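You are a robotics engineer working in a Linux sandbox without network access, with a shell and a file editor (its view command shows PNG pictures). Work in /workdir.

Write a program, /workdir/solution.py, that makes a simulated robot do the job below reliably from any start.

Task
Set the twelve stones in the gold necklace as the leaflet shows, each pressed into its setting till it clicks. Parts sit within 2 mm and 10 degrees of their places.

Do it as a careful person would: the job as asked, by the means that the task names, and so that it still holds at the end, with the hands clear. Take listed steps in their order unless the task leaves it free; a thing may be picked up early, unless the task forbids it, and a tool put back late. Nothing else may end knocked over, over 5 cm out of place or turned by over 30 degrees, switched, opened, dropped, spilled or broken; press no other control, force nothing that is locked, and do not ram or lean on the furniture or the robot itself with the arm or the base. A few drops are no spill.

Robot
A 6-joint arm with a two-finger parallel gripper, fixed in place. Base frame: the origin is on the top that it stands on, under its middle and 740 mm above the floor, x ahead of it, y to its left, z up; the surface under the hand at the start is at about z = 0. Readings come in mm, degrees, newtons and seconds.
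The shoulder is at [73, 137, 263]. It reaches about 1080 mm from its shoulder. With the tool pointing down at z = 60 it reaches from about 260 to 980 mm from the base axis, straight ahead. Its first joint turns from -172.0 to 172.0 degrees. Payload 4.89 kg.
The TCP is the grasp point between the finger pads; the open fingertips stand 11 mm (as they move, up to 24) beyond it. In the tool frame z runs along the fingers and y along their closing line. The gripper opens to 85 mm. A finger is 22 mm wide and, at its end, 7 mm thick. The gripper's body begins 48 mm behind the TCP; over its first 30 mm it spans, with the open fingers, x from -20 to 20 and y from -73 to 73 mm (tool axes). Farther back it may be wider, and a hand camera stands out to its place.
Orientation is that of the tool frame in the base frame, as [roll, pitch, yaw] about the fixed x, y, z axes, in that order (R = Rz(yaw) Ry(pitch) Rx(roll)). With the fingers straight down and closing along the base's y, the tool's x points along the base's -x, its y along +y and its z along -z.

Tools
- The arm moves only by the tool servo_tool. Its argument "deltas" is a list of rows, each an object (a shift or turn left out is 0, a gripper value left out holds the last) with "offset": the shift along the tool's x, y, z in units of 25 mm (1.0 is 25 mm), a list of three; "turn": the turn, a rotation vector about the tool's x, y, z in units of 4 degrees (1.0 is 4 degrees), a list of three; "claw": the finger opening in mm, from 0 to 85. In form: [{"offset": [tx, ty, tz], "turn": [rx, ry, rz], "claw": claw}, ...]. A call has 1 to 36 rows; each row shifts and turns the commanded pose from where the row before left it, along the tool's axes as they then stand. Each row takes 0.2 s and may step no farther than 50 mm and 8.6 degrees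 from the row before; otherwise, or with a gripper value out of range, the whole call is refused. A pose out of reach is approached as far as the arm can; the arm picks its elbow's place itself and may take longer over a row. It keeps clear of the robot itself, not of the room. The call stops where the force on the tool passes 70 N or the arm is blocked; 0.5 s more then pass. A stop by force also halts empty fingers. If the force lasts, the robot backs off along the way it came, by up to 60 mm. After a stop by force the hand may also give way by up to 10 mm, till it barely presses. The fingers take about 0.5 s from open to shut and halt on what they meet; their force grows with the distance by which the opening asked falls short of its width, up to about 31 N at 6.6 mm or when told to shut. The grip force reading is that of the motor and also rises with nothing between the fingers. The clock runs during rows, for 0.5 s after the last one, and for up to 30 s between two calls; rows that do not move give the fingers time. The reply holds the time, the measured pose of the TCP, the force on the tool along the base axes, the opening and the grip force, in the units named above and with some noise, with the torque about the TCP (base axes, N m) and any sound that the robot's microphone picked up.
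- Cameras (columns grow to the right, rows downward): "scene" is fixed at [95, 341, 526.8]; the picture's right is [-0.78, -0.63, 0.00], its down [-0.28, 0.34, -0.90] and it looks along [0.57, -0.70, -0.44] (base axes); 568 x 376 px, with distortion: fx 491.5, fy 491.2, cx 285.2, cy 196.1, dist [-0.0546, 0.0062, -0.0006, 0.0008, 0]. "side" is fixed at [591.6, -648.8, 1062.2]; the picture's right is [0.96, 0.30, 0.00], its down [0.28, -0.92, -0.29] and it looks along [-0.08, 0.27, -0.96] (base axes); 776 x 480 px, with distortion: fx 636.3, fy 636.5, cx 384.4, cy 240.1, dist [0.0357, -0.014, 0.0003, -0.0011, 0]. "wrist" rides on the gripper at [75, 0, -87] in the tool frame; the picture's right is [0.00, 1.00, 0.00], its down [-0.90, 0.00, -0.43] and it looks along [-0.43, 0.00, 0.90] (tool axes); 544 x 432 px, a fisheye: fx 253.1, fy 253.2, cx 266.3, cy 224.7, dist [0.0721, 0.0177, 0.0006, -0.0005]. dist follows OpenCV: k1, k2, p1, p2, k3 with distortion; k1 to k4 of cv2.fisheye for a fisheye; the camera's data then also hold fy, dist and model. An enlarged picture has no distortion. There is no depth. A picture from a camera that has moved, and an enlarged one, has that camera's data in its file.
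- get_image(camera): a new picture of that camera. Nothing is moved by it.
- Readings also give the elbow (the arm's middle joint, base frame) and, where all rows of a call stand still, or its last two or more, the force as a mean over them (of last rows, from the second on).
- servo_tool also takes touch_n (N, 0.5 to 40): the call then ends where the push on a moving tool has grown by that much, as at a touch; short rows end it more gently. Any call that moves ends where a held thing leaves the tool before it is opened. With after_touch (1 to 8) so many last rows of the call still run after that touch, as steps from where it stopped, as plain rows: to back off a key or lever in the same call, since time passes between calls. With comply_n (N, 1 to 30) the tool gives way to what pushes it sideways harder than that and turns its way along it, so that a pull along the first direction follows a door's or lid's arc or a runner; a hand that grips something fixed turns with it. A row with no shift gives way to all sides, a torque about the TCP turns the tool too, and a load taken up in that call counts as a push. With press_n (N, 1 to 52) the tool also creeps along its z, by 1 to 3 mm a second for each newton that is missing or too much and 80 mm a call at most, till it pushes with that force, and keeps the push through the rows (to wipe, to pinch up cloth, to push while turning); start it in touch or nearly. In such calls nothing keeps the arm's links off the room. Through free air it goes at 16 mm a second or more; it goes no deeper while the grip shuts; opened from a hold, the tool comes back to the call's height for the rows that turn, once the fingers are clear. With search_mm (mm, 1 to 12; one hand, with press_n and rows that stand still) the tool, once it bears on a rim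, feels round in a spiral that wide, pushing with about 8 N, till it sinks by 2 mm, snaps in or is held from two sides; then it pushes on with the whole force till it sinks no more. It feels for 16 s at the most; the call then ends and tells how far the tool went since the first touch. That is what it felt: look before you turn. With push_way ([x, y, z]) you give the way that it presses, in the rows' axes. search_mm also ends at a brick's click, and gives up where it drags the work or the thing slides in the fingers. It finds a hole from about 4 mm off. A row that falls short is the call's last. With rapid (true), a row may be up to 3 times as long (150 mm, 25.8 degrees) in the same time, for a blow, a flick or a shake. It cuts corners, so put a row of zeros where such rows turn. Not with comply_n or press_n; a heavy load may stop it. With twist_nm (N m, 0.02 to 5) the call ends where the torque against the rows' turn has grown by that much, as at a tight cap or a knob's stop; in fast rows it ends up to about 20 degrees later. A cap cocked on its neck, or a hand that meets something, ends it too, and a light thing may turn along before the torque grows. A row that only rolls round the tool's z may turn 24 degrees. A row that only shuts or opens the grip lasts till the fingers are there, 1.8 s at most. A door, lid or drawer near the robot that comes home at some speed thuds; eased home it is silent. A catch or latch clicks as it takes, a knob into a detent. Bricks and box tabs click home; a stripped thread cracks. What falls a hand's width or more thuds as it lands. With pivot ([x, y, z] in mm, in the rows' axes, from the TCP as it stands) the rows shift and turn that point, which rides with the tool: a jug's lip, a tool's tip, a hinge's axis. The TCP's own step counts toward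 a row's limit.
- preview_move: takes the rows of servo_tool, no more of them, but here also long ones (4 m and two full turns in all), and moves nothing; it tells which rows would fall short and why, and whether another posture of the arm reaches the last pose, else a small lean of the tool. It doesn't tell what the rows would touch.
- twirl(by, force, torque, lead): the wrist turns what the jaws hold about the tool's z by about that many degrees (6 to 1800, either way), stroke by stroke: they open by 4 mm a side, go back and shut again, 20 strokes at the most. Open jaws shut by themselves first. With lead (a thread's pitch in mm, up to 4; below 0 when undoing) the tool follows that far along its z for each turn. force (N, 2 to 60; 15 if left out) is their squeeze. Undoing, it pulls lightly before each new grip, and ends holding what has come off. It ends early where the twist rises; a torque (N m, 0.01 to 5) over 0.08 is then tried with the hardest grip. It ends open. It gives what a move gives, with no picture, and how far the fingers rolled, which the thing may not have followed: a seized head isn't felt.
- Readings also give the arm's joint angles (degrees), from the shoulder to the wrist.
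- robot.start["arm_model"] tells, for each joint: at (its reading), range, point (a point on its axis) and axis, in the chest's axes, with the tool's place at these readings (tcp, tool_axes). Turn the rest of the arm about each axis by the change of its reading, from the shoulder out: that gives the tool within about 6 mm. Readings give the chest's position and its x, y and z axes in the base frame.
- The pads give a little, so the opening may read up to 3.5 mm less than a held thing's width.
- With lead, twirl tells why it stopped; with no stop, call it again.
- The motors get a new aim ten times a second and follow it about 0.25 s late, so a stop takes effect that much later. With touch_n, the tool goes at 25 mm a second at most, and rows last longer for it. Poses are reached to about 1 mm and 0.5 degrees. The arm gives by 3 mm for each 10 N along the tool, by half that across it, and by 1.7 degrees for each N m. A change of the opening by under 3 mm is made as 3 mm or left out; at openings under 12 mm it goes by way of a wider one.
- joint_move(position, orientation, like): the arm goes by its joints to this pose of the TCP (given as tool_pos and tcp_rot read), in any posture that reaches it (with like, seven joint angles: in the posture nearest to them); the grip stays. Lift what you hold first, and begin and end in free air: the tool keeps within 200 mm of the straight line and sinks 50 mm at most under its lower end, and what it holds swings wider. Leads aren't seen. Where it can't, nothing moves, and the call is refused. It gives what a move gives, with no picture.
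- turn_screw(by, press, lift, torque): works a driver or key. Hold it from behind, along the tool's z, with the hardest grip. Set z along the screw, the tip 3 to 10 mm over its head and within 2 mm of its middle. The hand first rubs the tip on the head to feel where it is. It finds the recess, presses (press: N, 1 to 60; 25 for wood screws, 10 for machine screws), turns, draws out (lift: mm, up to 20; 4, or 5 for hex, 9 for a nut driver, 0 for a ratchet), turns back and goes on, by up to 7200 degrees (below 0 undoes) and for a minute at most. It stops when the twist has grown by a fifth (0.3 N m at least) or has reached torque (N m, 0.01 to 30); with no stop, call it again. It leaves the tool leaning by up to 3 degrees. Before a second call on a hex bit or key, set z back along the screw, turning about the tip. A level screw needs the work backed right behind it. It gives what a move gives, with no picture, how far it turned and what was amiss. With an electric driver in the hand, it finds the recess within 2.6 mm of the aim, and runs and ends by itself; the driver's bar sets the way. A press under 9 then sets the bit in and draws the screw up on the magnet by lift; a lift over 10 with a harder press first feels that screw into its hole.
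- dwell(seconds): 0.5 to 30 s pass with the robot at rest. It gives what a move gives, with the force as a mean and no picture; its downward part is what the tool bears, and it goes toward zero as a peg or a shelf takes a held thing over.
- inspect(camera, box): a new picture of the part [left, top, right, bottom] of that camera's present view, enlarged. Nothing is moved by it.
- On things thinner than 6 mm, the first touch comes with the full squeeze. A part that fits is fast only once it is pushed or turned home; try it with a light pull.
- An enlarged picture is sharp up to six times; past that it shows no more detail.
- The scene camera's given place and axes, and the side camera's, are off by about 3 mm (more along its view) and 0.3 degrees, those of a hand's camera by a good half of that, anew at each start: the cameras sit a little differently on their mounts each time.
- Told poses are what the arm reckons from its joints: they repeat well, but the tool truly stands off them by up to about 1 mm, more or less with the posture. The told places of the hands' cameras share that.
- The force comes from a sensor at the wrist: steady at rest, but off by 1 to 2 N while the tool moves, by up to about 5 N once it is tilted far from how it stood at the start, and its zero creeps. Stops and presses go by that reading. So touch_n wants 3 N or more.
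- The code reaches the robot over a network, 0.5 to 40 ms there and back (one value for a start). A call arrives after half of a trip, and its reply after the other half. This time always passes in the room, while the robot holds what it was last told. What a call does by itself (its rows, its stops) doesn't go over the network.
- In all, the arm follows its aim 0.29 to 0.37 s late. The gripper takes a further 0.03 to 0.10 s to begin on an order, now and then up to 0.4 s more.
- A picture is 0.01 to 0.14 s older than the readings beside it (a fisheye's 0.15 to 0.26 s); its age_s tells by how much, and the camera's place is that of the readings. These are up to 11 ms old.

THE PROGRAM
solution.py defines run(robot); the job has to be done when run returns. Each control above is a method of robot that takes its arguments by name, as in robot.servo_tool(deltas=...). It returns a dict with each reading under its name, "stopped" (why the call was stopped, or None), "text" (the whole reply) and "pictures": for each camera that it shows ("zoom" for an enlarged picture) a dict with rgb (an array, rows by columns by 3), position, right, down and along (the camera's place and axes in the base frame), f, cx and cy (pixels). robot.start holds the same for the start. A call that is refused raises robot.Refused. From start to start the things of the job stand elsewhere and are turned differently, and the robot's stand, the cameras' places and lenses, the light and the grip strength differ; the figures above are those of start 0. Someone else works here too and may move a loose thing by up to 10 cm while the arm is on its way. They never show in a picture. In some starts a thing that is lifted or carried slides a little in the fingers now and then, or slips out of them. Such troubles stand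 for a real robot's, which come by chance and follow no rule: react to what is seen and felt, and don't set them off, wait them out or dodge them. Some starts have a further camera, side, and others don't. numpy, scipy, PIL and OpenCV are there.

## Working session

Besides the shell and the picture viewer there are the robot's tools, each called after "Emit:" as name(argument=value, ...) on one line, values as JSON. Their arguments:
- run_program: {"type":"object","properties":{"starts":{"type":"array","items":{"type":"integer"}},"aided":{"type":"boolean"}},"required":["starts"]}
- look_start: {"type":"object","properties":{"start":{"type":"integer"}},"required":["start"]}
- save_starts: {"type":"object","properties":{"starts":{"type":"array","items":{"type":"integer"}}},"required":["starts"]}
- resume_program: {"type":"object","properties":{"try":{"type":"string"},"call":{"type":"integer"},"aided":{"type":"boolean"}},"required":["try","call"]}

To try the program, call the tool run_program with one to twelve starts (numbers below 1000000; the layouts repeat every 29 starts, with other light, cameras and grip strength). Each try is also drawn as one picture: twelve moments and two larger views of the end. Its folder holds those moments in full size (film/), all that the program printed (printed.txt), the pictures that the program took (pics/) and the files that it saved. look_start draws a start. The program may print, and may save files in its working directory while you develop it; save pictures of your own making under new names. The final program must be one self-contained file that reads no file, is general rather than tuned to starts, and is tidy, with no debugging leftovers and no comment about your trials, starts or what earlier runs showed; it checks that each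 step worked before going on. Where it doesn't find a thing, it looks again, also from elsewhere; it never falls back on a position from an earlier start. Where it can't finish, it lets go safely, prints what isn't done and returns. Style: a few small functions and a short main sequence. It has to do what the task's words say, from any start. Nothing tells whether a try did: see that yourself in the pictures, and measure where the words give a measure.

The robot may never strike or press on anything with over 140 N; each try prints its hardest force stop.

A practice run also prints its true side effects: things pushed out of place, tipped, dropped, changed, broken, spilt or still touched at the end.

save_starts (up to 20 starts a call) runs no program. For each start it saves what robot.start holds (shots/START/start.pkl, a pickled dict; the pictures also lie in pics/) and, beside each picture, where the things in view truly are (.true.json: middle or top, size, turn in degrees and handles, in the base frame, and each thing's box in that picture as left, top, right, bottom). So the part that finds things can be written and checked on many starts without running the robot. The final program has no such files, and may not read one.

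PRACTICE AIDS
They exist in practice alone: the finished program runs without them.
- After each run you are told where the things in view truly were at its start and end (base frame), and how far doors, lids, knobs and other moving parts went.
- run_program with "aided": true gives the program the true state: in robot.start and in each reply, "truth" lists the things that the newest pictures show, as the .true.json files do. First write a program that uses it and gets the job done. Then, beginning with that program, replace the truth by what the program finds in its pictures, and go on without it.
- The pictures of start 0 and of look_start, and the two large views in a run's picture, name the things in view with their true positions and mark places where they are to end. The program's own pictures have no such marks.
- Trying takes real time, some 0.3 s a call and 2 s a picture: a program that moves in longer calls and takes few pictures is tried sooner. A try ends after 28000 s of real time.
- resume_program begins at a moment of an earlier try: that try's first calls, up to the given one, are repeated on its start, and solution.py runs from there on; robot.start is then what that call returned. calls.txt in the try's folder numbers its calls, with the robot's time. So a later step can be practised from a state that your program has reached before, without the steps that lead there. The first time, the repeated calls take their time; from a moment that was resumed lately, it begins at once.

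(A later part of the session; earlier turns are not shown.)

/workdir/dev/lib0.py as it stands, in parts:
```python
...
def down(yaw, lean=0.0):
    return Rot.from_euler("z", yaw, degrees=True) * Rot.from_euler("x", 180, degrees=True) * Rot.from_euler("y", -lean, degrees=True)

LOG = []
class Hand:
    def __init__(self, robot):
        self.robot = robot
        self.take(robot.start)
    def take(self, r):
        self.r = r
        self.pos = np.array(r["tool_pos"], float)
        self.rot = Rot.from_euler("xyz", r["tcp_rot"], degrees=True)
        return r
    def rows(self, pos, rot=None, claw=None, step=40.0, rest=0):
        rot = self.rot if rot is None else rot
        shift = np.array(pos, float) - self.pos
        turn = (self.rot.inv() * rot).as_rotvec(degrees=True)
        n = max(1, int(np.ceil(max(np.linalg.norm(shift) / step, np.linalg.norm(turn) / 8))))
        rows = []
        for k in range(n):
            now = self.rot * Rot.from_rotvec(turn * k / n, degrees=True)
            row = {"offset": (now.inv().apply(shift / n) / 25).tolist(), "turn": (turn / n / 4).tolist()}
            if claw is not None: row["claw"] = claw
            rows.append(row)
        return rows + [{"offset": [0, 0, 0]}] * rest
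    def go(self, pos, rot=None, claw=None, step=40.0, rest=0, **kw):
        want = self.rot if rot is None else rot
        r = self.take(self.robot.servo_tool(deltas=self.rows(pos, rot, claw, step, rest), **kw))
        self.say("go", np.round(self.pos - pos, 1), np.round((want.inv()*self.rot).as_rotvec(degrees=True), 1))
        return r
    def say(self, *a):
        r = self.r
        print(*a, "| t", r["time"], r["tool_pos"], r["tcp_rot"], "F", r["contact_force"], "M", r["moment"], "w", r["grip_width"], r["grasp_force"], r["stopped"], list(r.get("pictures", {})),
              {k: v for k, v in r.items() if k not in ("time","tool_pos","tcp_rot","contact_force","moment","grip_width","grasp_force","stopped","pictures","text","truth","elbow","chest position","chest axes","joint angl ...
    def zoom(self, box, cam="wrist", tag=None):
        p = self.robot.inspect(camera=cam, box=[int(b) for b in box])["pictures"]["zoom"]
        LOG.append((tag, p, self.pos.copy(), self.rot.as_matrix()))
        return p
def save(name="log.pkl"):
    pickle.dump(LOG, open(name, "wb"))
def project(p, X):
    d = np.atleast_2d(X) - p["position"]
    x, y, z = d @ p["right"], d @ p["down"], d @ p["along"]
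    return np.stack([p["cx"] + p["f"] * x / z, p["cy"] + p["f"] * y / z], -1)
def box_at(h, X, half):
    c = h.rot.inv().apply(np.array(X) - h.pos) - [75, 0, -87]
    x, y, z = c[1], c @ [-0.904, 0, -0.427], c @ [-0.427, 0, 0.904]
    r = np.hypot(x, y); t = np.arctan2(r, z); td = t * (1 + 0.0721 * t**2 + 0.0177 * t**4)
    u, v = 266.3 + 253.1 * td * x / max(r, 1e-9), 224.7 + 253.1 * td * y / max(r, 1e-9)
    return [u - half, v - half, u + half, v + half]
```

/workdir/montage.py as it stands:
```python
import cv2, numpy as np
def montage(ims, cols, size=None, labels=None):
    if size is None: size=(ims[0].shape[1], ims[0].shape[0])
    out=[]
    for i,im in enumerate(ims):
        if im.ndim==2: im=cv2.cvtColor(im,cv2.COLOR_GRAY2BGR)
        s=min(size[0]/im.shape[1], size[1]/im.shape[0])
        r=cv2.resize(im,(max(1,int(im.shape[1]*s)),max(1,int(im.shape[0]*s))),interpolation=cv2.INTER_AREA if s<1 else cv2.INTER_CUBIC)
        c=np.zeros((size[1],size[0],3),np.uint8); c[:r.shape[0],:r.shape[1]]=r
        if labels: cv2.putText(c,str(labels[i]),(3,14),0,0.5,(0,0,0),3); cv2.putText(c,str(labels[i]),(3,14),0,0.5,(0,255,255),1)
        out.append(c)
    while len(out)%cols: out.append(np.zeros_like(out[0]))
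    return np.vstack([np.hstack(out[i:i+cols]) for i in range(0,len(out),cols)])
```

View /workdir/tmp/a.png

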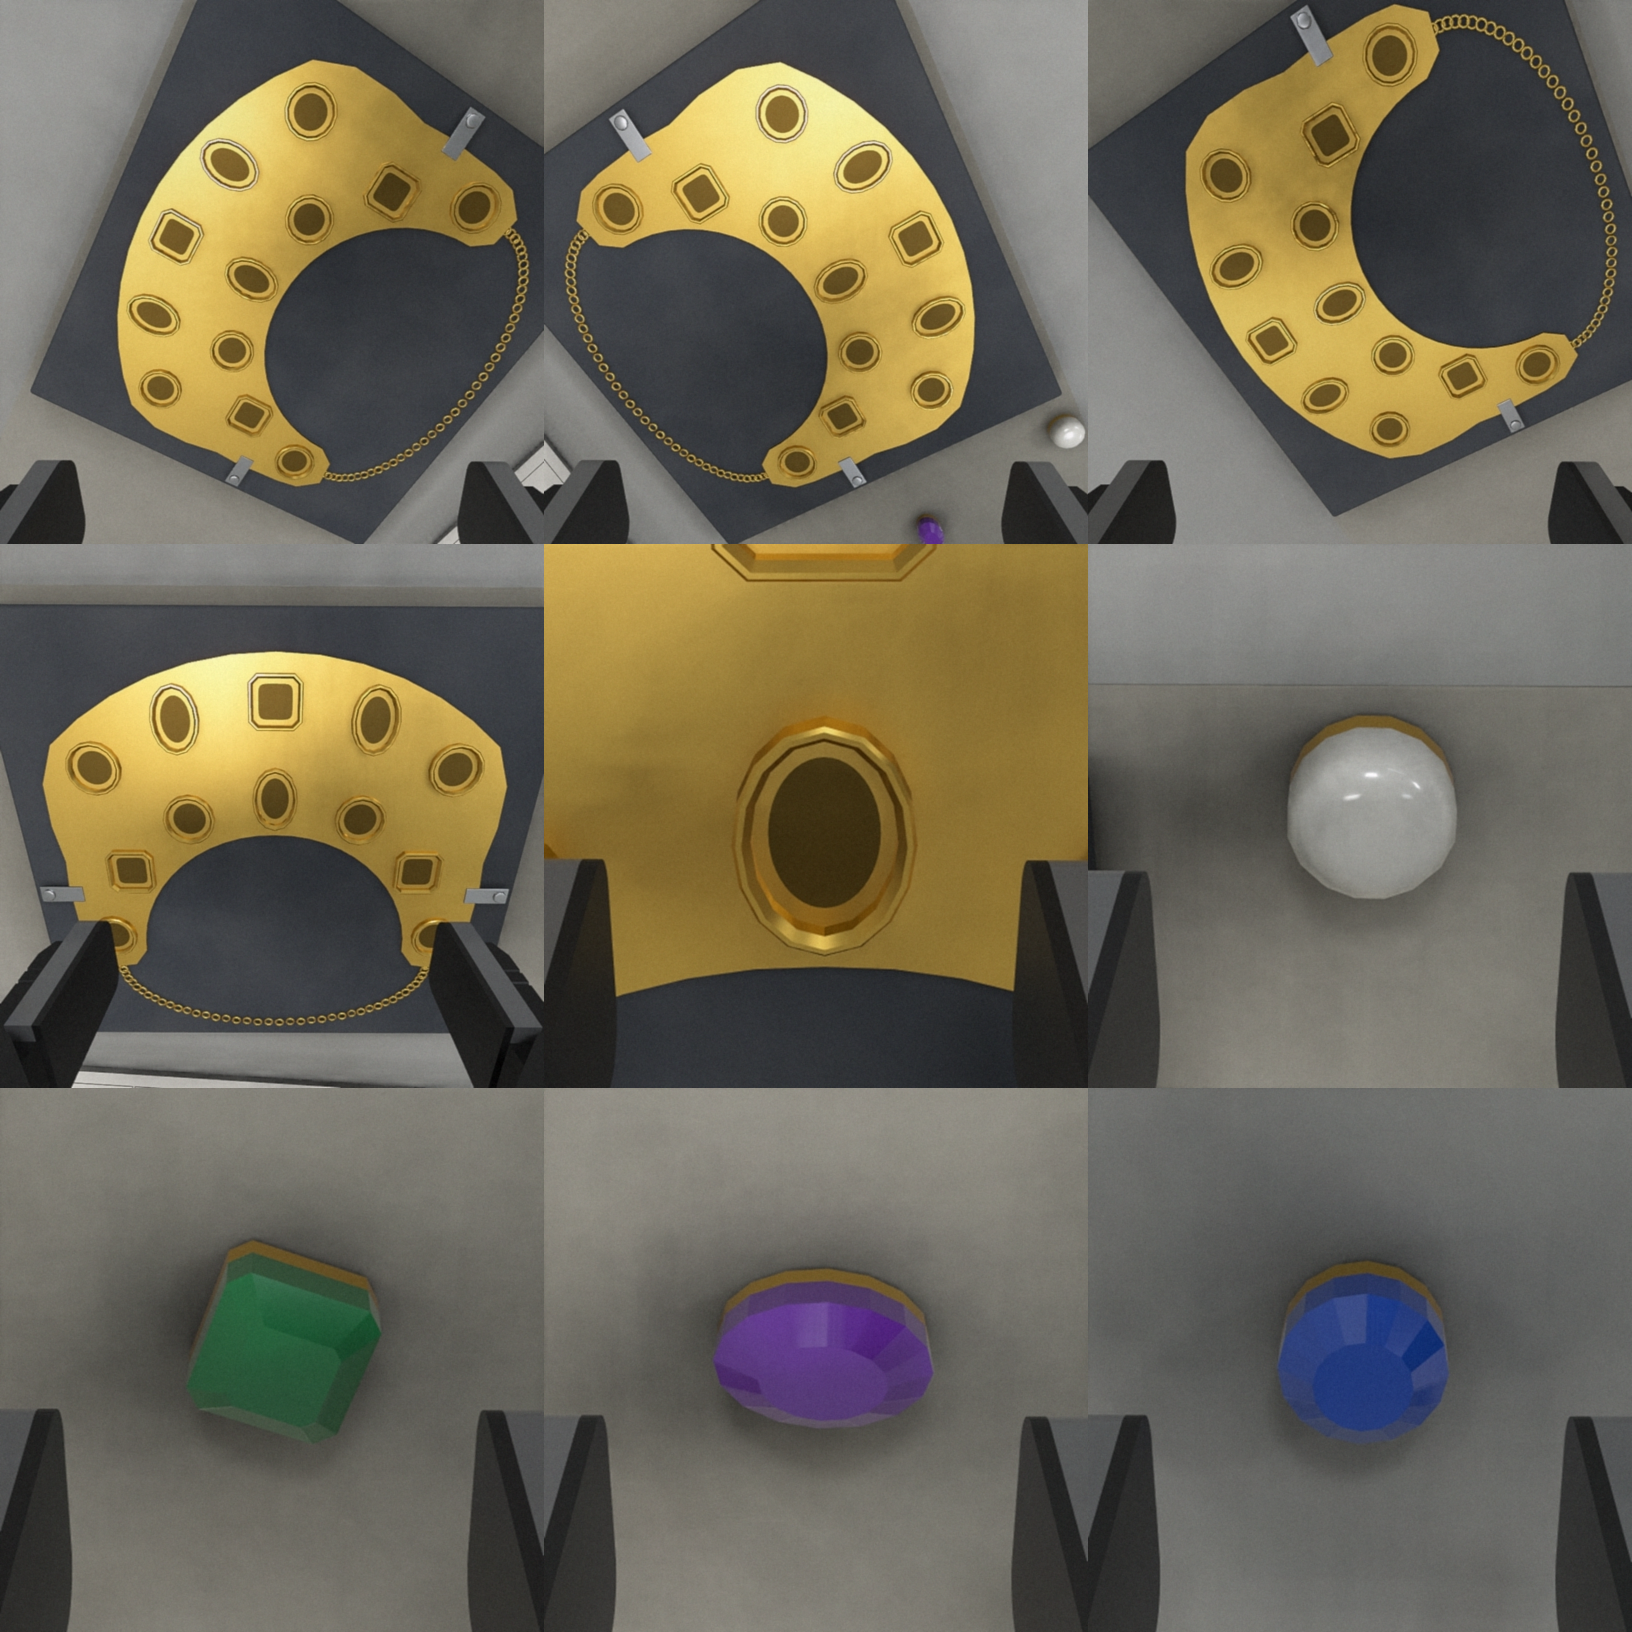

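```bash
cd /workdir; cat > dev/a1.py <<'E'
import sys; sys.path.insert(0,'dev'); sys.path.insert(0,'.')
from lib0 import *
from montage import *
from scipy.optimize import least_squares
L=pickle.load(open('runs/004_start3/log.pkl','rb'))
S=np.array([636.,-255]); c,s=np.cos(np.radians(-45)),np.sin(np.radians(-45)); A=np.array([[c,-s],[s,c]])
def top(p,z,res=0.25,half=125):
    g=np.arange(-half,half,res); U,V=np.meshgrid(g,g)
    XY=np.stack([U,V],-1).reshape(-1,2)@A.T+S
    px=project(p,np.c_[XY,np.full(len(XY),z)]).reshape(len(g),len(g),2).astype(np.float32)
    return cv2.remap(p['rgb'],px[...,0],px[...,1],cv2.INTER_CUBIC),g
ims=[];obs=[]
for tag,p,pos,R in L[:4]:
    im,g=top(p,16)
    r=cv2.GaussianBlur(im[...,0].astype(np.float32),(0,0),1)
    gold=(im[...,0].astype(int)-im[...,2]>20)
    bg=cv2.morphologyEx(r,cv2.MORPH_CLOSE,cv2.getStructuringElement(cv2.MORPH_ELLIPSE,(81,81)))
    m=((r<0.7*bg)&gold).astype(np.uint8)
    m=cv2.morphologyEx(m,cv2.MORPH_OPEN,cv2.getStructuringElement(cv2.MORPH_ELLIPSE,(25,25)))
    n,lab,st,ce=cv2.connectedComponentsWithStats(m)
    P=ce[1:]*0.25-125; keep=st[1:,4]/16>60
    P=P[keep]; ar=st[1:,4][keep]/16; wh=st[1:,2:4][keep]/4
    o=np.lexsort((np.round(P[:,1]/10),np.round(P[:,0]/10)))
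    o=np.argsort(P[:,0]+0.03*P[:,1]*0+ (np.abs(P[:,0])<10)*P[:,1]*0.1+(np.abs(P[:,0])>75)*P[:,1]*0.1)
    print(np.c_[P[o],ar[o],wh[o]].round(2))
    obs.append(project(p,np.c_[P[o]@A.T+S,np.full(len(o),16)]))
    im[cv2.morphologyEx(m,cv2.MORPH_GRADIENT,np.ones((2,2)))>0]=(255,0,0)
    ims.append(im[::-1,:,::-1])
cv2.imwrite('tmp/a.png',montage(ims,2,(700,700)))
def cam(p,x):
    B=np.array([p['right'],p['down'],p['along']]).T
    q=dict(p); q['position']=p['position']+B@x[:3]; B2=B@Rot.from_rotvec(x[3:6],degrees=True).as_matrix()
    q['right'],q['down'],q['along']=B2.T; return q
def res(x):
    X=x[6:].reshape(12,3); W=np.c_[X[:,:2]@A.T+S,X[:,2]]
    return np.r_[np.concatenate([(project(cam(L[k][1],x[:6]),W)-obs[k]).ravel() for k in range(4)])/0.5,x[:3]/1.5,x[3:6]/0.2]
x0=np.r_[np.zeros(6),np.c_[P[o],np.full(12,16)].ravel()]
f=least_squares(res,x0); print(f.x[:6].round(2)); print(f.x[6:].reshape(12,3).round(2)); print(np.std(f.fun))
for tag,p,pos,R in L:
    print((R.T@(p['position']-pos)).round(2),(R.T@p['along']).round(4))
E
python3 dev/a1.py
```

```text
[[-76.77 -46.43 158.19  14.25  14.25]
 [-80.56  39.16 157.75  14.    14.25]
 [-67.3    2.39 170.62  13.5   13.5 ]
 [-41.04 -66.54 165.88  11.75  18.25]
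 [-38.37 -23.75 158.75  14.    14.25]
 [ -0.59 -73.51 165.88  13.5   13.5 ]
 [ -0.49 -33.29 167.    11.75  18.25]
 [ 37.37 -23.98 156.62  14.    14.25]
 [ 39.8  -66.79 162.75  11.5   18.  ]
 [ 66.47   2.01 167.06  13.5   13.25]
 [ 75.57 -46.88 154.94  14.    14.  ]
 [ 79.87  38.46 155.69  14.    14.  ]]
[[-7.6000e+01 -4.6650e+01  1.5738e+02  1.4250e+01  1.4000e+01]
 [-7.9920e+01  3.8770e+01  1.6006e+02  1.4000e+01  1.4250e+01]
 [-6.6620e+01  2.1200e+00  1.7300e+02  1.3500e+01  1.3500e+01]
 [-4.0290e+01 -6.6760e+01  1.6650e+02  1.1750e+01  1.8250e+01]
 [-3.7640e+01 -2.3990e+01  1.5912e+02  1.4000e+01  1.4250e+01]
 [ 0.0000e+00 -7.3750e+01  1.6631e+02  1.3250e+01  1.3250e+01]
 [ 1.1000e-01 -3.3500e+01  1.6650e+02  1.1500e+01  1.8250e+01]
 [ 3.7930e+01 -2.4160e+01  1.5562e+02  1.4000e+01  1.4000e+01]
 [ 4.0400e+01 -6.6940e+01  1.6562e+02  1.1750e+01  1.8000e+01]
 [ 6.7010e+01  1.8300e+00  1.6619e+02  1.3250e+01  1.3500e+01]
 [ 7.6130e+01 -4.7030e+01  1.5512e+02  1.4000e+01  1.4250e+01]
 [ 8.0350e+01  3.8400e+01  1.5506e+02  1.4000e+01  1.4000e+01]]
[[-77.1  -46.84 157.38  14.25  14.  ]
 [-80.65  38.71 157.25  14.    14.25]
 [-67.55   2.07 168.75  13.5   13.5 ]
 [-41.38 -66.93 168.75  12.    18.25]
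 [-38.59 -24.09 156.69  14.    14.  ]
 [ -0.94 -74.   167.69  13.5   13.25]
 [ -0.78 -33.71 167.75  11.75  18.25]
 [ 37.13 -24.38 155.62  14.    14.  ]
 [ 39.5  -67.19 166.44  11.75  18.25]
 [ 66.25   1.5  166.31  13.25  13.25]
 [ 75.32 -47.31 154.75  14.    14.  ]
 [ 79.64  38.08 155.31  14.    14.  ]]
[[-7.6200e+01 -4.7470e+01  1.6050e+02  1.4250e+01  1.4250e+01]
 [-8.0080e+01  3.8250e+01  1.5812e+02  1.4000e+01  1.4250e+01]
 [-6.6780e+01  1.5000e+00  1.7712e+02  1.3750e+01  1.3750e+01]
 [-4.0440e+01 -6.7500e+01  1.6725e+02  1.1750e+01  1.8250e+01]
 [-3.7810e+01 -2.4690e+01  1.6100e+02  1.4250e+01  1.4500e+01]
 [-1.0000e-02 -7.4560e+01  1.6794e+02  1.3250e+01  1.3500e+01]
 [ 5.0000e-02 -3.4150e+01  1.6725e+02  1.1750e+01  1.8000e+01]
 [ 3.8030e+01 -2.4810e+01  1.5694e+02  1.4250e+01  1.4250e+01]
 [ 4.0500e+01 -6.7700e+01  1.6619e+02  1.1750e+01  1.8250e+01]
 [ 6.7090e+01  1.2900e+00  1.6756e+02  1.3500e+01  1.3500e+01]
 [ 7.6370e+01 -4.7740e+01  1.5619e+02  1.4000e+01  1.4250e+01]
 [ 8.0520e+01  3.7990e+01  1.5569e+02  1.4000e+01  1.4250e+01]]
[ 0.2  -0.37 -0.    0.03 -0.05 -0.03]
[[-76.46 -47.05  16.34]
 [-80.42  38.52  15.68]
 [-67.11   1.77  15.98]
 [-40.81 -67.09  16.29]
 [-38.16 -24.36  16.08]
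 [ -0.48 -74.1   16.24]
 [ -0.37 -33.86  15.98]
 [ 37.51 -24.53  15.91]
 [ 39.91 -67.32  16.11]
 [ 66.64   1.49  15.7 ]
 [ 75.71 -47.42  15.98]
 [ 80.09  38.15  15.5 ]]
0.32210154707434135
[ 7.459e+01  8.000e-02 -8.753e+01] [-4.287e-01 -5.000e-04  9.035e-01]
[ 74.37   0.32 -87.2 ] [-0.4293 -0.0011  0.9031]
[ 75.39  -0.65 -87.43] [-0.4293  0.0013  0.9032]
[ 75.19   0.8  -87.49] [-0.4319 -0.0013  0.9019]
[ 74.38   0.15 -87.43] [-4.286e-01 -6.000e-04  9.036e-01]
[ 74.69  -0.4  -87.54] [-4.280e-01  7.000e-04  9.038e-01]
[ 74.51  -0.13 -87.46] [-4.276e-01  5.000e-04  9.040e-01]
[ 74.4   -0.15 -87.47] [-4.281e-01  1.000e-04  9.038e-01]
[ 74.52  -0.4  -87.43] [-4.284e-01  5.000e-04  9.036e-01]
[ 74.62  -0.4  -87.64] [-4.281e-01  9.000e-04  9.037e-01]
```

View /workdir/tmp/a.png

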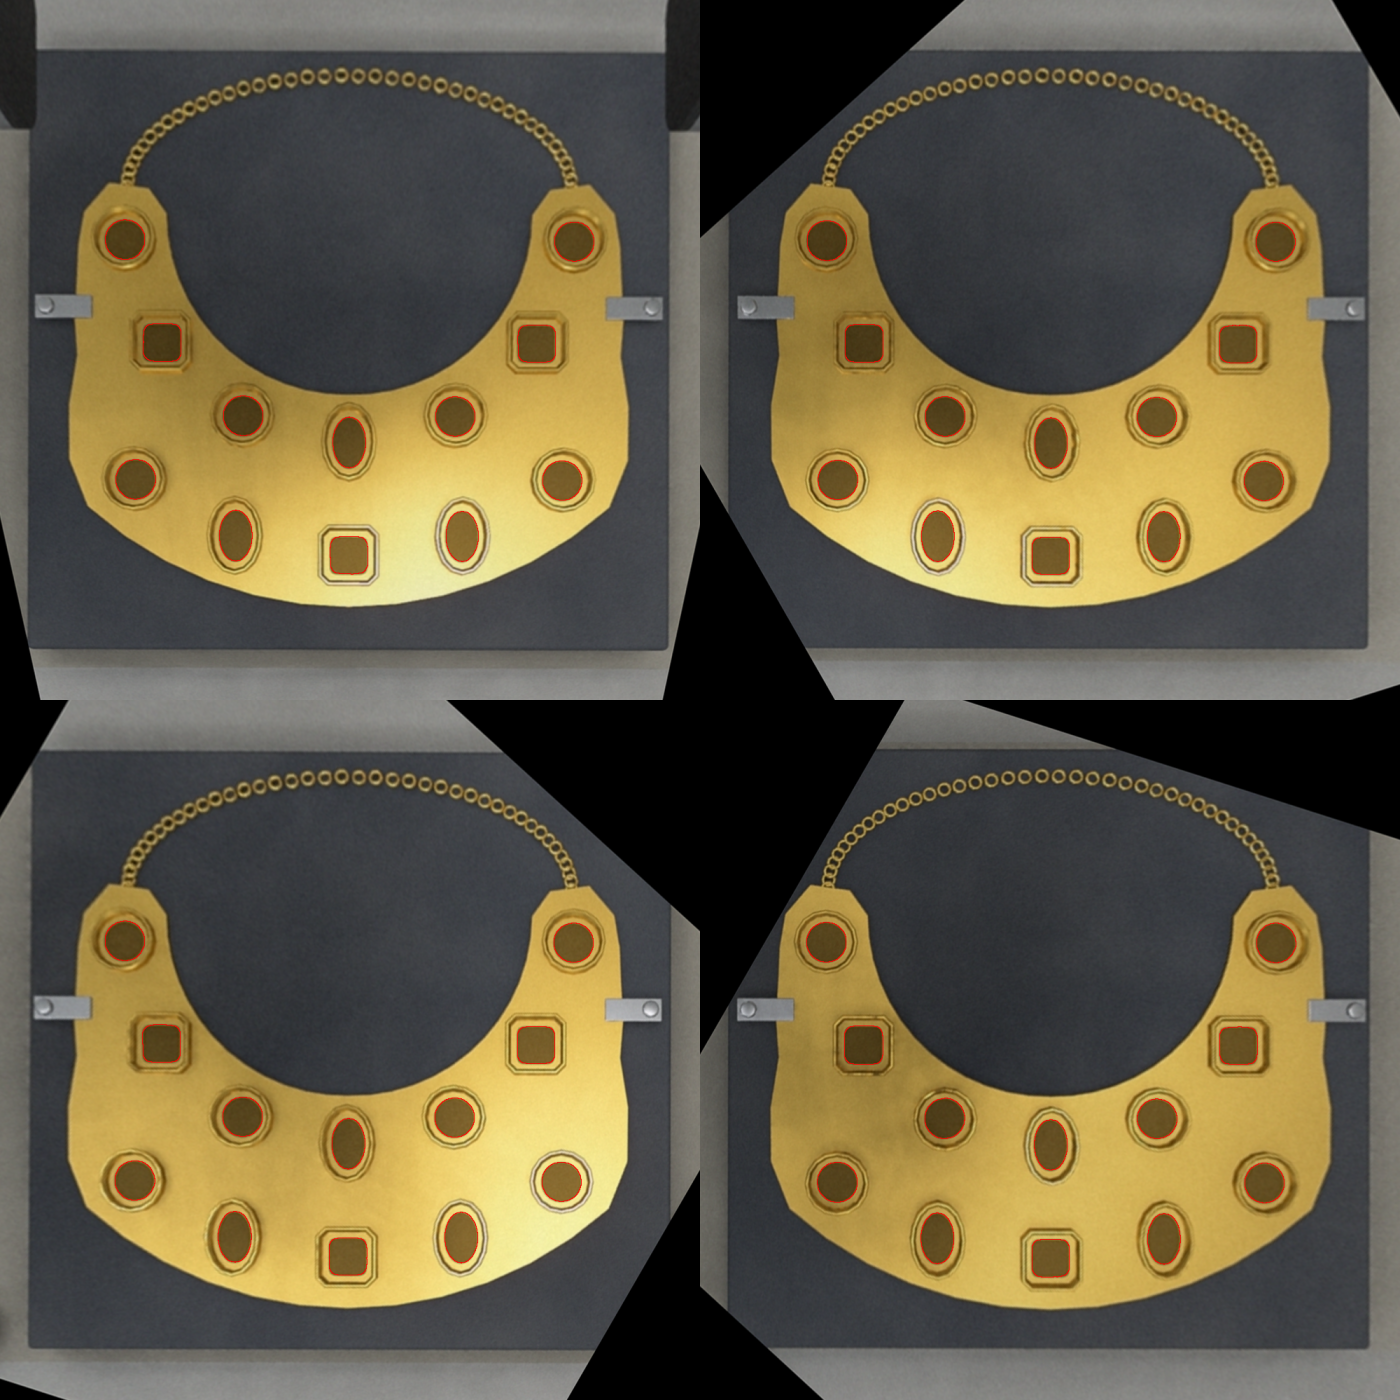

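```bash
cd /workdir; cat > dev/e2.py <<'E'
def run(robot):
    h = Hand(robot)
    P = np.array([480., -330, 60])
    h.go(P + [0, 0, 100], down(225))
    h.go(P, down(225))
    for k in range(3):
        h.take(robot.dwell(seconds=0.5)); h.say("dwell")
    for k in range(5):
        h.take(robot.servo_tool(deltas=[{"offset": [0, 0, 0]}])); h.say("zero")
    for k in range(5):
        h.take(robot.servo_tool(deltas=[{"offset": [0.02, 0, 0]}])); h.say("x0.5")
        h.take(robot.dwell(seconds=0.5)); h.say("dwell")
    for k in range(5):
        h.take(robot.servo_tool(deltas=[{"offset": [0, 0, 0.1]}])); h.say("z2.5")
        h.take(robot.dwell(seconds=0.5)); h.say("dwell")
    for w in (85, 45, 30, 18, 0):
        h.go([480, -330, 32], down(225), claw=w, rest=3)
        r = h.go([480, -330, 5], down(225), step=1.5, touch_n=4)
        h.take(robot.dwell(seconds=0.5)); h.say("dwell")
        h.go([480, -330, 32], down(225))
    print(r["text"])
    save()
E
cat dev/lib0.py dev/e2.py > solution.py
```

```text
(no output)
```

Emit:
run_program(starts=[3])

```text
start 3: the program ran to its end; ended at 58 s after 50 calls; force stops 0; side effects: none; picture: runs/005_start3/film.png
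truly, at the start (base frame, mm): white pearl button middle [461.0, -225.0, 6.0], turned 123.0 degrees; square green stone middle [450.0, -115.0, 6.0], turned -65.0 degrees; round blue stone middle [820.0, -283.0, 6.0], turned 47.0 degrees; oval red stone middle [557.0, -67.0, 6.0], turned -86.0 degrees; round blue stone middle [633.0, -480.0, 6.0], turned 65.0 degrees; square green stone middle [596.0, -519.0, 6.0], turned 111.0 degrees; white pearl button middle [781.0, -471.0, 6.0], turned -165.0 degrees; white pearl button middle [812.0, -411.0, 6.0], turned 101.0 degrees; oval purple stone middle [369.0, -238.0, 6.0], turned -153.0 degrees; square orange stone middle [553.0, 5.0, 6.0], turned -75.0 degrees; oval purple stone middle [511.0, -134.0, 6.0], turned 41.0 degrees; white pearl button middle [947.0, -418.0, 6.0], turned 55.0 degrees; teal crystal drop middle [291.0, -31.0, 19.0], turned 135.0 degrees; setting slate middle [636.0, -255.0, 10.0], turned -45.0 degrees; white pearl bead middle [328.0, 9.0, 8.0], turned 123.0 degrees; blue barrel bead middle [366.0, 46.0, 10.0], turned 79.0 degrees
truly, at the end (base frame, mm): white pearl button middle [461.0, -225.0, 6.0], turned 123.0 degrees; square green stone middle [450.0, -115.0, 6.0], turned -65.0 degrees; round blue stone middle [820.0, -283.0, 6.0], turned 47.0 degrees; oval red stone middle [557.0, -67.0, 6.0], turned -86.0 degrees; round blue stone middle [633.0, -480.0, 6.0], turned 65.0 degrees; square green stone middle [596.0, -519.0, 6.0], turned 111.0 degrees; white pearl button middle [781.0, -471.0, 6.0], turned -165.0 degrees; white pearl button middle [812.0, -411.0, 6.0], turned 101.0 degrees; oval purple stone middle [369.0, -238.0, 6.0], turned -153.0 degrees; square orange stone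 middle [553.0, 5.0, 6.0], turned -75.0 degrees; oval purple stone middle [511.0, -134.0, 6.0], turned 41.0 degrees; white pearl button middle [947.0, -418.0, 6.0], turned 55.0 degrees; setting slate middle [636.0, -255.0, 10.0], turned -45.0 degrees; teal crystal drop middle [291.0, -31.0, 19.0], turned 135.0 degrees; white pearl bead middle [328.0, 9.0, 8.0], turned 123.0 degrees; blue barrel bead middle [366.0, 46.0, 10.0], turned 79.0 degrees
3, 24.2] [179.8, -0.3, -135.0] F [-0.4, -0.3, 1.0] M [0.05, -0.06, 0.01] w 18.4 0.1 stopped in row 8: the force on the tool changed by as much as was asked; the commanded pose now lies on the row's line, as far along as the tool got [] {"joints allow a turn about the tool's z of": [270.0, -70.0], 'stopped in row 8': "the force on the tool changed by as much as was asked; the commanded pose now lies on the row's line, as far along as the tool got"}
dwell | t 51.6 [479.5, -330.3, 24.2] [179.8, -0.4, -135.0] F [-0.7, -0.2, 0.5] M [0.03, -0.07, 0.01] w 18.4 0.0 None [] {'mean force': [-0.58, -0.14, 0.87]}
go [-0.2  0.3 -0.2] [ 0.  -0.2 -0. ] | t 52.5 [479.8, -329.7, 31.8] [-180.0, 0.2, -135.0] F [0.2, -0.5, -0.4] M [0.07, 0.02, 0.0] w 18.4 0.1 None [] {"joints allow a turn about the tool's z of": [270.0, -70.0]}
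go [-0.3  0.2 -0.3] [ 0.  -0.3 -0. ] | t 53.9 [479.7, -329.8, 31.7] [-180.0, 0.3, -135.0] F [-0.1, -0.4, -0.3] M [0.06, 0.0, 0.01] w 0.0 31.0 None [] {'mean force': [0.12, -0.32, -0.22], "joints allow a turn about the tool's z of": [270.0, -70.0]}
go [-0.4  0.2 18.8] [ 0.  -0.3 -0. ] | t 56.0 [479.6, -329.8, 23.8] [-180.0, 0.3, -135.0] F [0.2, 0.3, 1.3] M [0.0, 0.0, 0.02] w 0.0 30.8 stopped in row 8: the force on the tool changed by as much as was asked; the commanded pose now lies on the row's line, as far along as the tool got [] {"joints allow a turn about the tool's z of": [270.0, -70.0], 'stopped in row 8': "the force on the tool changed by as much as was asked; the commanded pose now lies on the row's line, as far along as the tool got"}
dwell | t 57.0 [479.5, -329.9, 23.8] [-180.0, 0.3, -135.0] F [0.2, -0.1, 0.9] M [0.02, 0.03, 0.03] w 0.0 31.1 None [] {'mean force': [0.17, -0.03, 0.81]}
go [0.4 0.1 0.3] [ 0.   0.4 -0. ] | t 57.9 [480.4, -329.9, 32.3] [-180.0, -0.4, -135.0] F [-0.5, -0.2, -0.4] M [0.04, -0.05, -0.01] w 0.0 30.3 None [] {"joints allow a turn about the tool's z of": [270.0, -70.0]}
time: 56.0
tool_pos: [479.6, -329.8, 23.8]
tcp_rot: [-180.0, 0.3, -135.0]
contact_force: [0.2, 0.3, 1.3]
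moment: [0.0, 0.0, 0.02]
grip_width: 0.0
grasp_force: 30.8
joint angles: [-52.8, 34.1, 0.0, 118.8, 152.9, 89.7, -97.8]
elbow: [209.0, -186.0, 615.0]
joints allow a turn about the tool's z of: [270.0, -70.0]
chest position: [0.2, 0.1, 263.1]
chest axes: [[1.0, 0.0, 0.0], [0.0, 1.0, 0.0], [0.0, 0.0, 1.0]]
stopped in row 8: the force on the tool changed by as much as was asked; the commanded pose now lies on the row's line, as far along as the tool got
```

```bash
cd /workdir; sed 's/"joints allow[^]]*\]//' runs/005_start3/printed.txt | cut -c1-230
```

```text
go [0.1 0.2 0.1] [ 0.1 -0.1 -0.1] | t 2.0 [480.1, -329.8, 160.1] [-179.9, 0.1, -134.9] F [-0.2, -0.5, 0.1] M [0.07, -0.03, 0.03] w 85.2 0.0 None [] {}
go [-0.1  0.2 -0.2] [-0.  0. -0.] | t 3.3 [479.9, -329.8, 59.8] [180.0, 0.0, -135.0] F [-0.1, -0.3, 0.2] M [0.05, -0.01, 0.04] w 85.2 0.0 None [] {}
dwell | t 4.3 [479.9, -329.9, 59.7] [-179.9, 0.0, -135.0] F [0.2, -0.8, 0.0] M [0.12, 0.03, 0.03] w 85.2 0.1 None [] {'mean force': [-0.07, -0.3, 0.05]}
dwell | t 5.3 [479.9, -329.9, 59.8] [-179.9, 0.0, -135.0] F [0.1, -0.4, 0.3] M [0.06, 0.01, 0.02] w 85.2 0.0 None [] {'mean force': [-0.12, -0.3, 0.03]}
dwell | t 6.3 [479.9, -329.9, 59.8] [-179.9, 0.0, -135.0] F [-0.3, -0.3, 0.1] M [0.06, -0.03, 0.03] w 85.2 0.1 None [] {'mean force': [-0.09, -0.32, 0.05]}
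zero | t 7.2 [479.9, -329.9, 59.8] [-179.9, 0.0, -135.0] F [-0.1, 0.1, 0.2] M [-0.01, 0.0, 0.04] w 85.2 0.1 None [] {'mean force': [-0.09, -0.31, 0.08], }
zero | t 8.0 [479.9, -329.9, 59.8] [-179.9, 0.0, -135.0] F [-0.4, -0.2, 0.0] M [0.03, -0.05, 0.03] w 85.2 0.1 None [] {'mean force': [-0.07, -0.29, 0.09], }
zero | t 8.8 [479.9, -329.9, 59.8] [-179.9, 0.0, -135.0] F [0.2, -0.5, 0.5] M [0.07, 0.03, 0.03] w 85.2 0.0 None [] {'mean force': [-0.09, -0.3, 0.09], }
zero | t 9.6 [479.9, -329.9, 59.8] [-179.9, 0.0, -135.0] F [-0.3, -0.4, -0.1] M [0.07, -0.04, 0.03] w 85.2 0.1 None [] {'mean force': [-0.07, -0.31, 0.02], }
zero | t 10.4 [479.9, -329.9, 59.8] [-179.9, 0.0, -135.0] F [-0.3, -0.2, 0.1] M [0.04, -0.04, 0.02] w 85.2 0.0 None [] {'mean force': [-0.11, -0.31, 0.09], }
x0.5 | t 11.3 [479.9, -329.9, 59.8] [-179.9, 0.0, -135.0] F [-0.3, -0.2, -0.1] M [0.03, -0.02, 0.03] w 85.2 0.2 None [] {}
dwell | t 12.3 [479.9, -329.9, 59.8] [180.0, 0.0, -135.0] F [-0.3, -0.4, 0.0] M [0.07, -0.04, 0.03] w 85.2 0.0 None [] {'mean force': [-0.11, -0.35, 0.05]}
x0.5 | t 13.1 [479.1, -331.0, 59.8] [-179.9, 0.0, -135.0] F [-0.2, -0.6, 0.1] M [0.1, -0.04, 0.03] w 85.2 0.1 None [] {}
dwell | t 14.2 [479.1, -330.9, 59.8] [180.0, 0.0, -135.0] F [0.0, -0.2, 0.0] M [0.05, -0.01, 0.02] w 85.2 0.1 None [] {'mean force': [-0.16, -0.3, 0.0]}
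x0.5 | t 15.0 [479.1, -330.9, 59.8] [-179.9, 0.0, -135.0] F [-0.2, -0.2, 0.1] M [0.05, -0.03, 0.02] w 85.2 0.1 None [] {}
dwell | t 16.0 [479.1, -330.9, 59.8] [-179.9, 0.0, -135.0] F [0.0, -0.2, -0.1] M [0.04, -0.01, 0.04] w 85.2 0.0 None [] {'mean force': [-0.14, -0.29, 0.02]}
x0.5 | t 16.8 [479.2, -330.9, 59.8] [-179.9, 0.0, -135.0] F [-0.2, -0.4, -0.2] M [0.07, -0.03, 0.02] w 85.2 0.1 None [] {}
dwell | t 17.8 [479.2, -330.9, 59.8] [-179.9, 0.0, -135.0] F [0.0, 0.1, 0.3] M [0.02, 0.0, 0.02] w 85.2 0.1 None [] {'mean force': [-0.16, -0.26, -0.02]}
x0.5 | t 18.7 [477.9, -332.3, 59.8] [-179.9, 0.0, -135.0] F [-0.2, -0.2, 0.4] M [0.05, -0.02, 0.01] w 85.2 0.0 None [] {}
dwell | t 19.7 [477.9, -332.3, 59.8] [-179.9, 0.0, -135.0] F [0.1, -0.2, 0.2] M [0.04, 0.01, 0.02] w 85.2 0.0 None [] {'mean force': [-0.11, -0.16, 0.12]}
z2.5 | t 20.5 [477.8, -332.0, 57.8] [-179.9, 0.0, -135.0] F [0.2, -0.3, 0.5] M [0.05, 0.02, 0.0] w 85.2 0.0 None [] {}
dwell | t 21.5 [477.8, -331.9, 57.8] [-179.9, 0.0, -135.0] F [0.1, -0.3, 0.3] M [0.04, 0.0, 0.0] w 85.2 0.1 None [] {'mean force': [-0.08, -0.12, 0.37]}
z2.5 | t 22.4 [478.0, -332.1, 54.6] [180.0, 0.0, -135.0] F [0.1, -0.3, 0.1] M [0.05, 0.0, 0.02] w 85.2 0.0 None [] {}
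dwell | t 23.4 [478.0, -332.1, 54.8] [-179.9, 0.0, -135.0] F [0.1, -0.2, 0.3] M [0.02, 0.0, 0.01] w 85.2 0.1 None [] {'mean force': [0.02, -0.13, 0.32]}
z2.5 | t 24.2 [477.8, -332.1, 52.4] [180.0, 0.0, -135.0] F [0.1, -0.1, 0.8] M [0.01, 0.0, 0.02] w 85.2 0.0 None [] {}
dwell | t 25.2 [477.8, -332.2, 52.5] [-179.9, 0.0, -135.0] F [0.0, -0.2, 0.5] M [0.03, -0.01, 0.01] w 85.2 0.0 None [] {'mean force': [-0.2, -0.16, 0.62]}
z2.5 | t 26.0 [477.9, -332.0, 49.3] [180.0, 0.0, -135.0] F [-0.3, 0.0, 0.5] M [0.01, -0.06, 0.0] w 85.2 0.0 None [] {}
dwell | t 27.1 [477.9, -332.1, 49.4] [-179.9, 0.0, -135.0] F [-0.3, -0.2, 0.5] M [0.03, -0.07, 0.01] w 85.2 0.2 None [] {'mean force': [-0.25, -0.11, 0.55]}
z2.5 | t 27.9 [478.0, -332.1, 47.5] [-179.9, 0.0, -135.0] F [-0.4, -0.3, 0.5] M [0.05, -0.06, 0.01] w 85.2 0.0 None [] {}
dwell | t 28.9 [478.0, -332.0, 47.5] [-179.9, 0.0, -135.0] F [-0.5, 0.2, 0.6] M [-0.03, -0.07, 0.02] w 85.2 0.0 None [] {'mean force': [-0.26, -0.04, 0.43]}
go [-0.2  0.1 -0.4] [-0.1  0.  -0. ] | t 30.3 [479.8, -329.9, 31.6] [179.9, 0.0, -135.0] F [-0.1, 0.1, 0.3] M [-0.01, -0.02, 0.01] w 85.2 0.1 None [] {'mean force': [0.01, -0.17, 0.32], }
go [-0.3  0.4  5.7] [-0.1  0.  -0. ] | t 34.1 [479.7, -329.6, 10.7] [179.9, 0.0, -135.0] F [-0.7, 0.3, 1.2] M [-0.01, -0.08, 0.01] w 85.2 0.3 stopped in row 16: the force on the tool changed by as much as was asked; the commanded 
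dwell | t 35.2 [479.8, -329.7, 10.7] [179.9, 0.0, -135.0] F [-0.5, 0.3, 1.0] M [-0.02, -0.06, 0.01] w 85.2 0.2 None [] {'mean force': [-0.41, 0.1, 1.12]}
go [ 0.   0.1 -0.3] [ 0.1 -0.  -0. ] | t 36.0 [480.0, -329.9, 31.7] [-179.9, 0.0, -135.0] F [-0.2, 0.2, -0.4] M [-0.04, -0.03, -0.01] w 85.2 0.0 None [] {}
go [ 0.   0.1 -0.3] [ 0.1 -0.  -0. ] | t 37.4 [480.0, -329.9, 31.7] [-179.9, 0.0, -135.0] F [-0.1, 0.2, -0.1] M [-0.03, -0.02, 0.0] w 45.2 0.0 None [] {'mean force': [-0.2, 0.16, -0.31], }
go [ 0.1  0.  16.6] [-0.  0. -0.] | t 39.8 [480.1, -330.0, 21.6] [180.0, 0.0, -135.0] F [0.0, -0.4, 1.2] M [0.05, 0.02, 0.0] w 45.2 0.3 stopped in row 9: the force on the tool changed by as much as was asked; the commanded pose no
dwell | t 40.8 [480.1, -330.0, 21.6] [-179.9, 0.0, -135.0] F [-0.4, -0.3, 0.9] M [0.05, -0.03, 0.02] w 45.2 0.1 None [] {'mean force': [-0.16, -0.42, 0.97]}
go [0.3 0.1 0.1] [ 0.1 -0.  -0. ] | t 41.7 [480.3, -329.9, 32.1] [-179.9, 0.0, -135.0] F [-0.3, -0.2, -0.4] M [0.03, -0.05, 0.0] w 45.2 0.1 None [] {}
go [0.3 0.1 0. ] [-0.2  0.4  0. ] | t 43.1 [480.3, -329.9, 32.0] [179.8, -0.4, -135.0] F [-0.2, 0.1, -0.7] M [0.0, -0.03, 0.0] w 30.4 0.0 None [] {'mean force': [-0.23, -0.1, -0.63], }
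go [ 0.1  0.  18.4] [-0.2 -0.4 -0. ] | t 45.3 [480.1, -330.0, 23.4] [179.8, 0.4, -135.0] F [-0.7, -0.3, 0.9] M [0.02, -0.07, 0.01] w 30.4 0.0 stopped in row 9: the force on the tool changed by as much as was asked; the commanded p
dwell | t 46.3 [480.1, -330.0, 23.4] [179.8, 0.3, -135.0] F [-0.3, -0.3, 1.0] M [0.01, -0.04, 0.01] w 30.4 0.2 None [] {'mean force': [-0.17, -0.29, 1.02]}
go [ 0.3 -0.3  0.1] [ 0.2 -0.  -0. ] | t 47.2 [480.3, -330.3, 32.1] [-179.8, 0.0, -135.0] F [-0.4, -0.5, -0.4] M [0.08, -0.05, 0.01] w 30.4 0.1 None [] {}
go [-0.5 -0.2 -0.1] [-0.2  0.4  0. ] | t 48.6 [479.5, -330.2, 31.9] [179.8, -0.4, -135.0] F [0.0, -0.2, 0.2] M [0.04, -0.01, 0.0] w 18.4 0.0 None [] {'mean force': [-0.06, -0.13, 0.08], }
go [-0.5 -0.3 19.2] [-0.2  0.3  0. ] | t 50.6 [479.5, -330.3, 24.2] [179.8, -0.3, -135.0] F [-0.4, -0.3, 1.0] M [0.05, -0.06, 0.01] w 18.4 0.1 stopped in row 8: the force on the tool changed by as much as was asked; the commanded 
dwell | t 51.6 [479.5, -330.3, 24.2] [179.8, -0.4, -135.0] F [-0.7, -0.2, 0.5] M [0.03, -0.07, 0.01] w 18.4 0.0 None [] {'mean force': [-0.58, -0.14, 0.87]}
go [-0.2  0.3 -0.2] [ 0.  -0.2 -0. ] | t 52.5 [479.8, -329.7, 31.8] [-180.0, 0.2, -135.0] F [0.2, -0.5, -0.4] M [0.07, 0.02, 0.0] w 18.4 0.1 None [] {}
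go [-0.3  0.2 -0.3] [ 0.  -0.3 -0. ] | t 53.9 [479.7, -329.8, 31.7] [-180.0, 0.3, -135.0] F [-0.1, -0.4, -0.3] M [0.06, 0.0, 0.01] w 0.0 31.0 None [] {'mean force': [0.12, -0.32, -0.22], }
go [-0.4  0.2 18.8] [ 0.  -0.3 -0. ] | t 56.0 [479.6, -329.8, 23.8] [-180.0, 0.3, -135.0] F [0.2, 0.3, 1.3] M [0.0, 0.0, 0.02] w 0.0 30.8 stopped in row 8: the force on the tool changed by as much as was asked; the commanded pose 
dwell | t 57.0 [479.5, -329.9, 23.8] [-180.0, 0.3, -135.0] F [0.2, -0.1, 0.9] M [0.02, 0.03, 0.03] w 0.0 31.1 None [] {'mean force': [0.17, -0.03, 0.81]}
go [0.4 0.1 0.3] [ 0.   0.4 -0. ] | t 57.9 [480.4, -329.9, 32.3] [-180.0, -0.4, -135.0] F [-0.5, -0.2, -0.4] M [0.04, -0.05, -0.01] w 0.0 30.3 None [] {}
time: 56.0
tool_pos: [479.6, -329.8, 23.8]
tcp_rot: [-180.0, 0.3, -135.0]
contact_force: [0.2, 0.3, 1.3]
moment: [0.0, 0.0, 0.02]
grip_width: 0.0
grasp_force: 30.8
joint angles: [-52.8, 34.1, 0.0, 118.8, 152.9, 89.7, -97.8]
elbow: [209.0, -186.0, 615.0]
joints allow a turn about the tool's z of: [270.0, -70.0]
chest position: [0.2, 0.1, 263.1]
chest axes: [[1.0, 0.0, 0.0], [0.0, 1.0, 0.0], [0.0, 0.0, 1.0]]
stopped in row 8: the force on the tool changed by as much as was asked; the commanded pose now lies on the row's line, as far along as the tool got
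```

```bash
cd /workdir; python3 - <<'E'
s=open('dev/lib0.py').read()
a=s.index('class Hand'); b=s.index('    def say')
s=s[:a]+'''class Hand:
    def __init__(self, robot):
        self.robot = robot
        self.take(robot.start)
        self.cpos, self.crot = self.pos, self.rot
    def take(self, r):
        self.r = r
        self.pos = np.array(r["tool_pos"], float)
        self.rot = Rot.from_euler("xyz", r["tcp_rot"], degrees=True)
        return r
    def rows(self, pos, rot=None, claw=None, step=40.0, rest=0):
        rot = self.crot if rot is None else rot
        shift = np.array(pos, float) - self.cpos
        turn = (self.crot.inv() * rot).as_rotvec(degrees=True)
        n = max(1, int(np.ceil(max(np.linalg.norm(shift) / step, np.linalg.norm(turn) / 8))))
        rows = []
        for k in range(n):
            now = self.crot * Rot.from_rotvec(turn * k / n, degrees=True)
            row = {"offset": (now.inv().apply(shift / n) / 25).tolist(), "turn": (turn / n / 4).tolist()}
            if claw is not None: row["claw"] = claw
            rows.append(row)
        return rows + [{"offset": [0, 0, 0]}] * rest
    def go(self, pos, rot=None, claw=None, step=40.0, rest=0, **kw):
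        want = self.crot if rot is None else rot
        r = self.take(self.robot.servo_tool(deltas=self.rows(pos, rot, claw, step, rest), **kw))
        self.cpos, self.crot = np.array(pos, float), want
        if r["stopped"] or "press_n" in kw: self.cpos[2] = self.pos[2]
        self.say("go", np.round(self.pos - pos, 1), np.round((want.inv()*self.rot).as_rotvec(degrees=True), 1))
        return r
    def jm(self, pos, rot):
        self.take(self.robot.joint_move(position=list(map(float,pos)), orientation=rot.as_euler("xyz", degrees=True).tolist(), like=self.r.get("joint angles")))
        self.cpos, self.crot = np.array(pos, float), rot
        self.say("jm", np.round(self.pos - pos, 1), np.round((rot.inv()*self.rot).as_rotvec(degrees=True), 1))
'''+s[b:]
s=s.replace('''"chest axes","joint angles")})''','''"chest axes","joint angles") and not k.startswith(("joints allow","stopped in"))})''').replace('r["stopped"], list(r.get("pictures", {})),','(r["stopped"] or "")[:60],')
open('dev/lib0.py','w').write(s)
E
cat > dev/e3.py <<'E'
def run(robot):
    h = Hand(robot)
    S = np.array([636., -255, 0]); A = Rot.from_euler("z", -45, degrees=True)
    W = lambda u, v, z: S + A.apply([u, v, z])
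    # side views
    for X in ([461, -225, 6], [450, -115, 6], [511, -134, 6], [633, -480, 6], W(-0.5, -74.1, 16)):
        X = np.array(X, float)
        h.go(X + [0, 0, 110], down(225, 40), claw=85)
        h.go(X + [0, 0, 32], down(225, 40), rest=2)
        h.zoom(box_at(h, X, 46), tag="side")
        h.go(X + [0, 0, 110], down(225, 40))
    h.jm(W(-0.5, -74.1, 90), down(225))
    for u, v in ((-0.5, -74.1), (20, -50), (0, 40)):
        h.go(W(u, v, 52), down(225), claw=0, rest=3)
        h.go(W(u, v, 30), step=1.0, touch_n=3)
        h.go(W(u, v, 52))
    h.go(W(u, v, 100), claw=36)
    X = np.array([450, -115, 0.])
    h.jm(X + [0, 0, 100], down(205))
    h.go(X + [0, 0, 29], rest=1)
    h.zoom(box_at(h, X, 46), tag="open")
    h.go(X + [0, 0, 29], claw=0, rest=3)
    h.zoom(box_at(h, X, 46), tag="grip")
    h.go(X + [0, 0, 100])
    h.jm(W(-67.1, 1.77, 100), down(225))
    h.zoom(box_at(h, h.pos - [0, 0, 24], 46), tag="held")
    h.go(W(-67.1, 1.77, 56), rest=1)
    h.zoom(box_at(h, h.pos - [0, 0, 24], 46), tag="held")
    for z in np.arange(51, 34, -1.0):
        r = h.go(W(-67.1, 1.77, z), rest=2)
        if r["contact_force"][2] > 35: break
    h.zoom(box_at(h, h.pos - [0, 0, 24], 46), tag="held")
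    print(r["text"])
    h.go(h.pos + [0, 0, 0], claw=28, rest=3)
    h.go(h.pos + [0, 0, 30])
    h.zoom(box_at(h, W(-67.1, 1.77, 16), 46), tag="held")
    save()
E
cat dev/lib0.py dev/e3.py > solution.py
```

```text
(no output)
```

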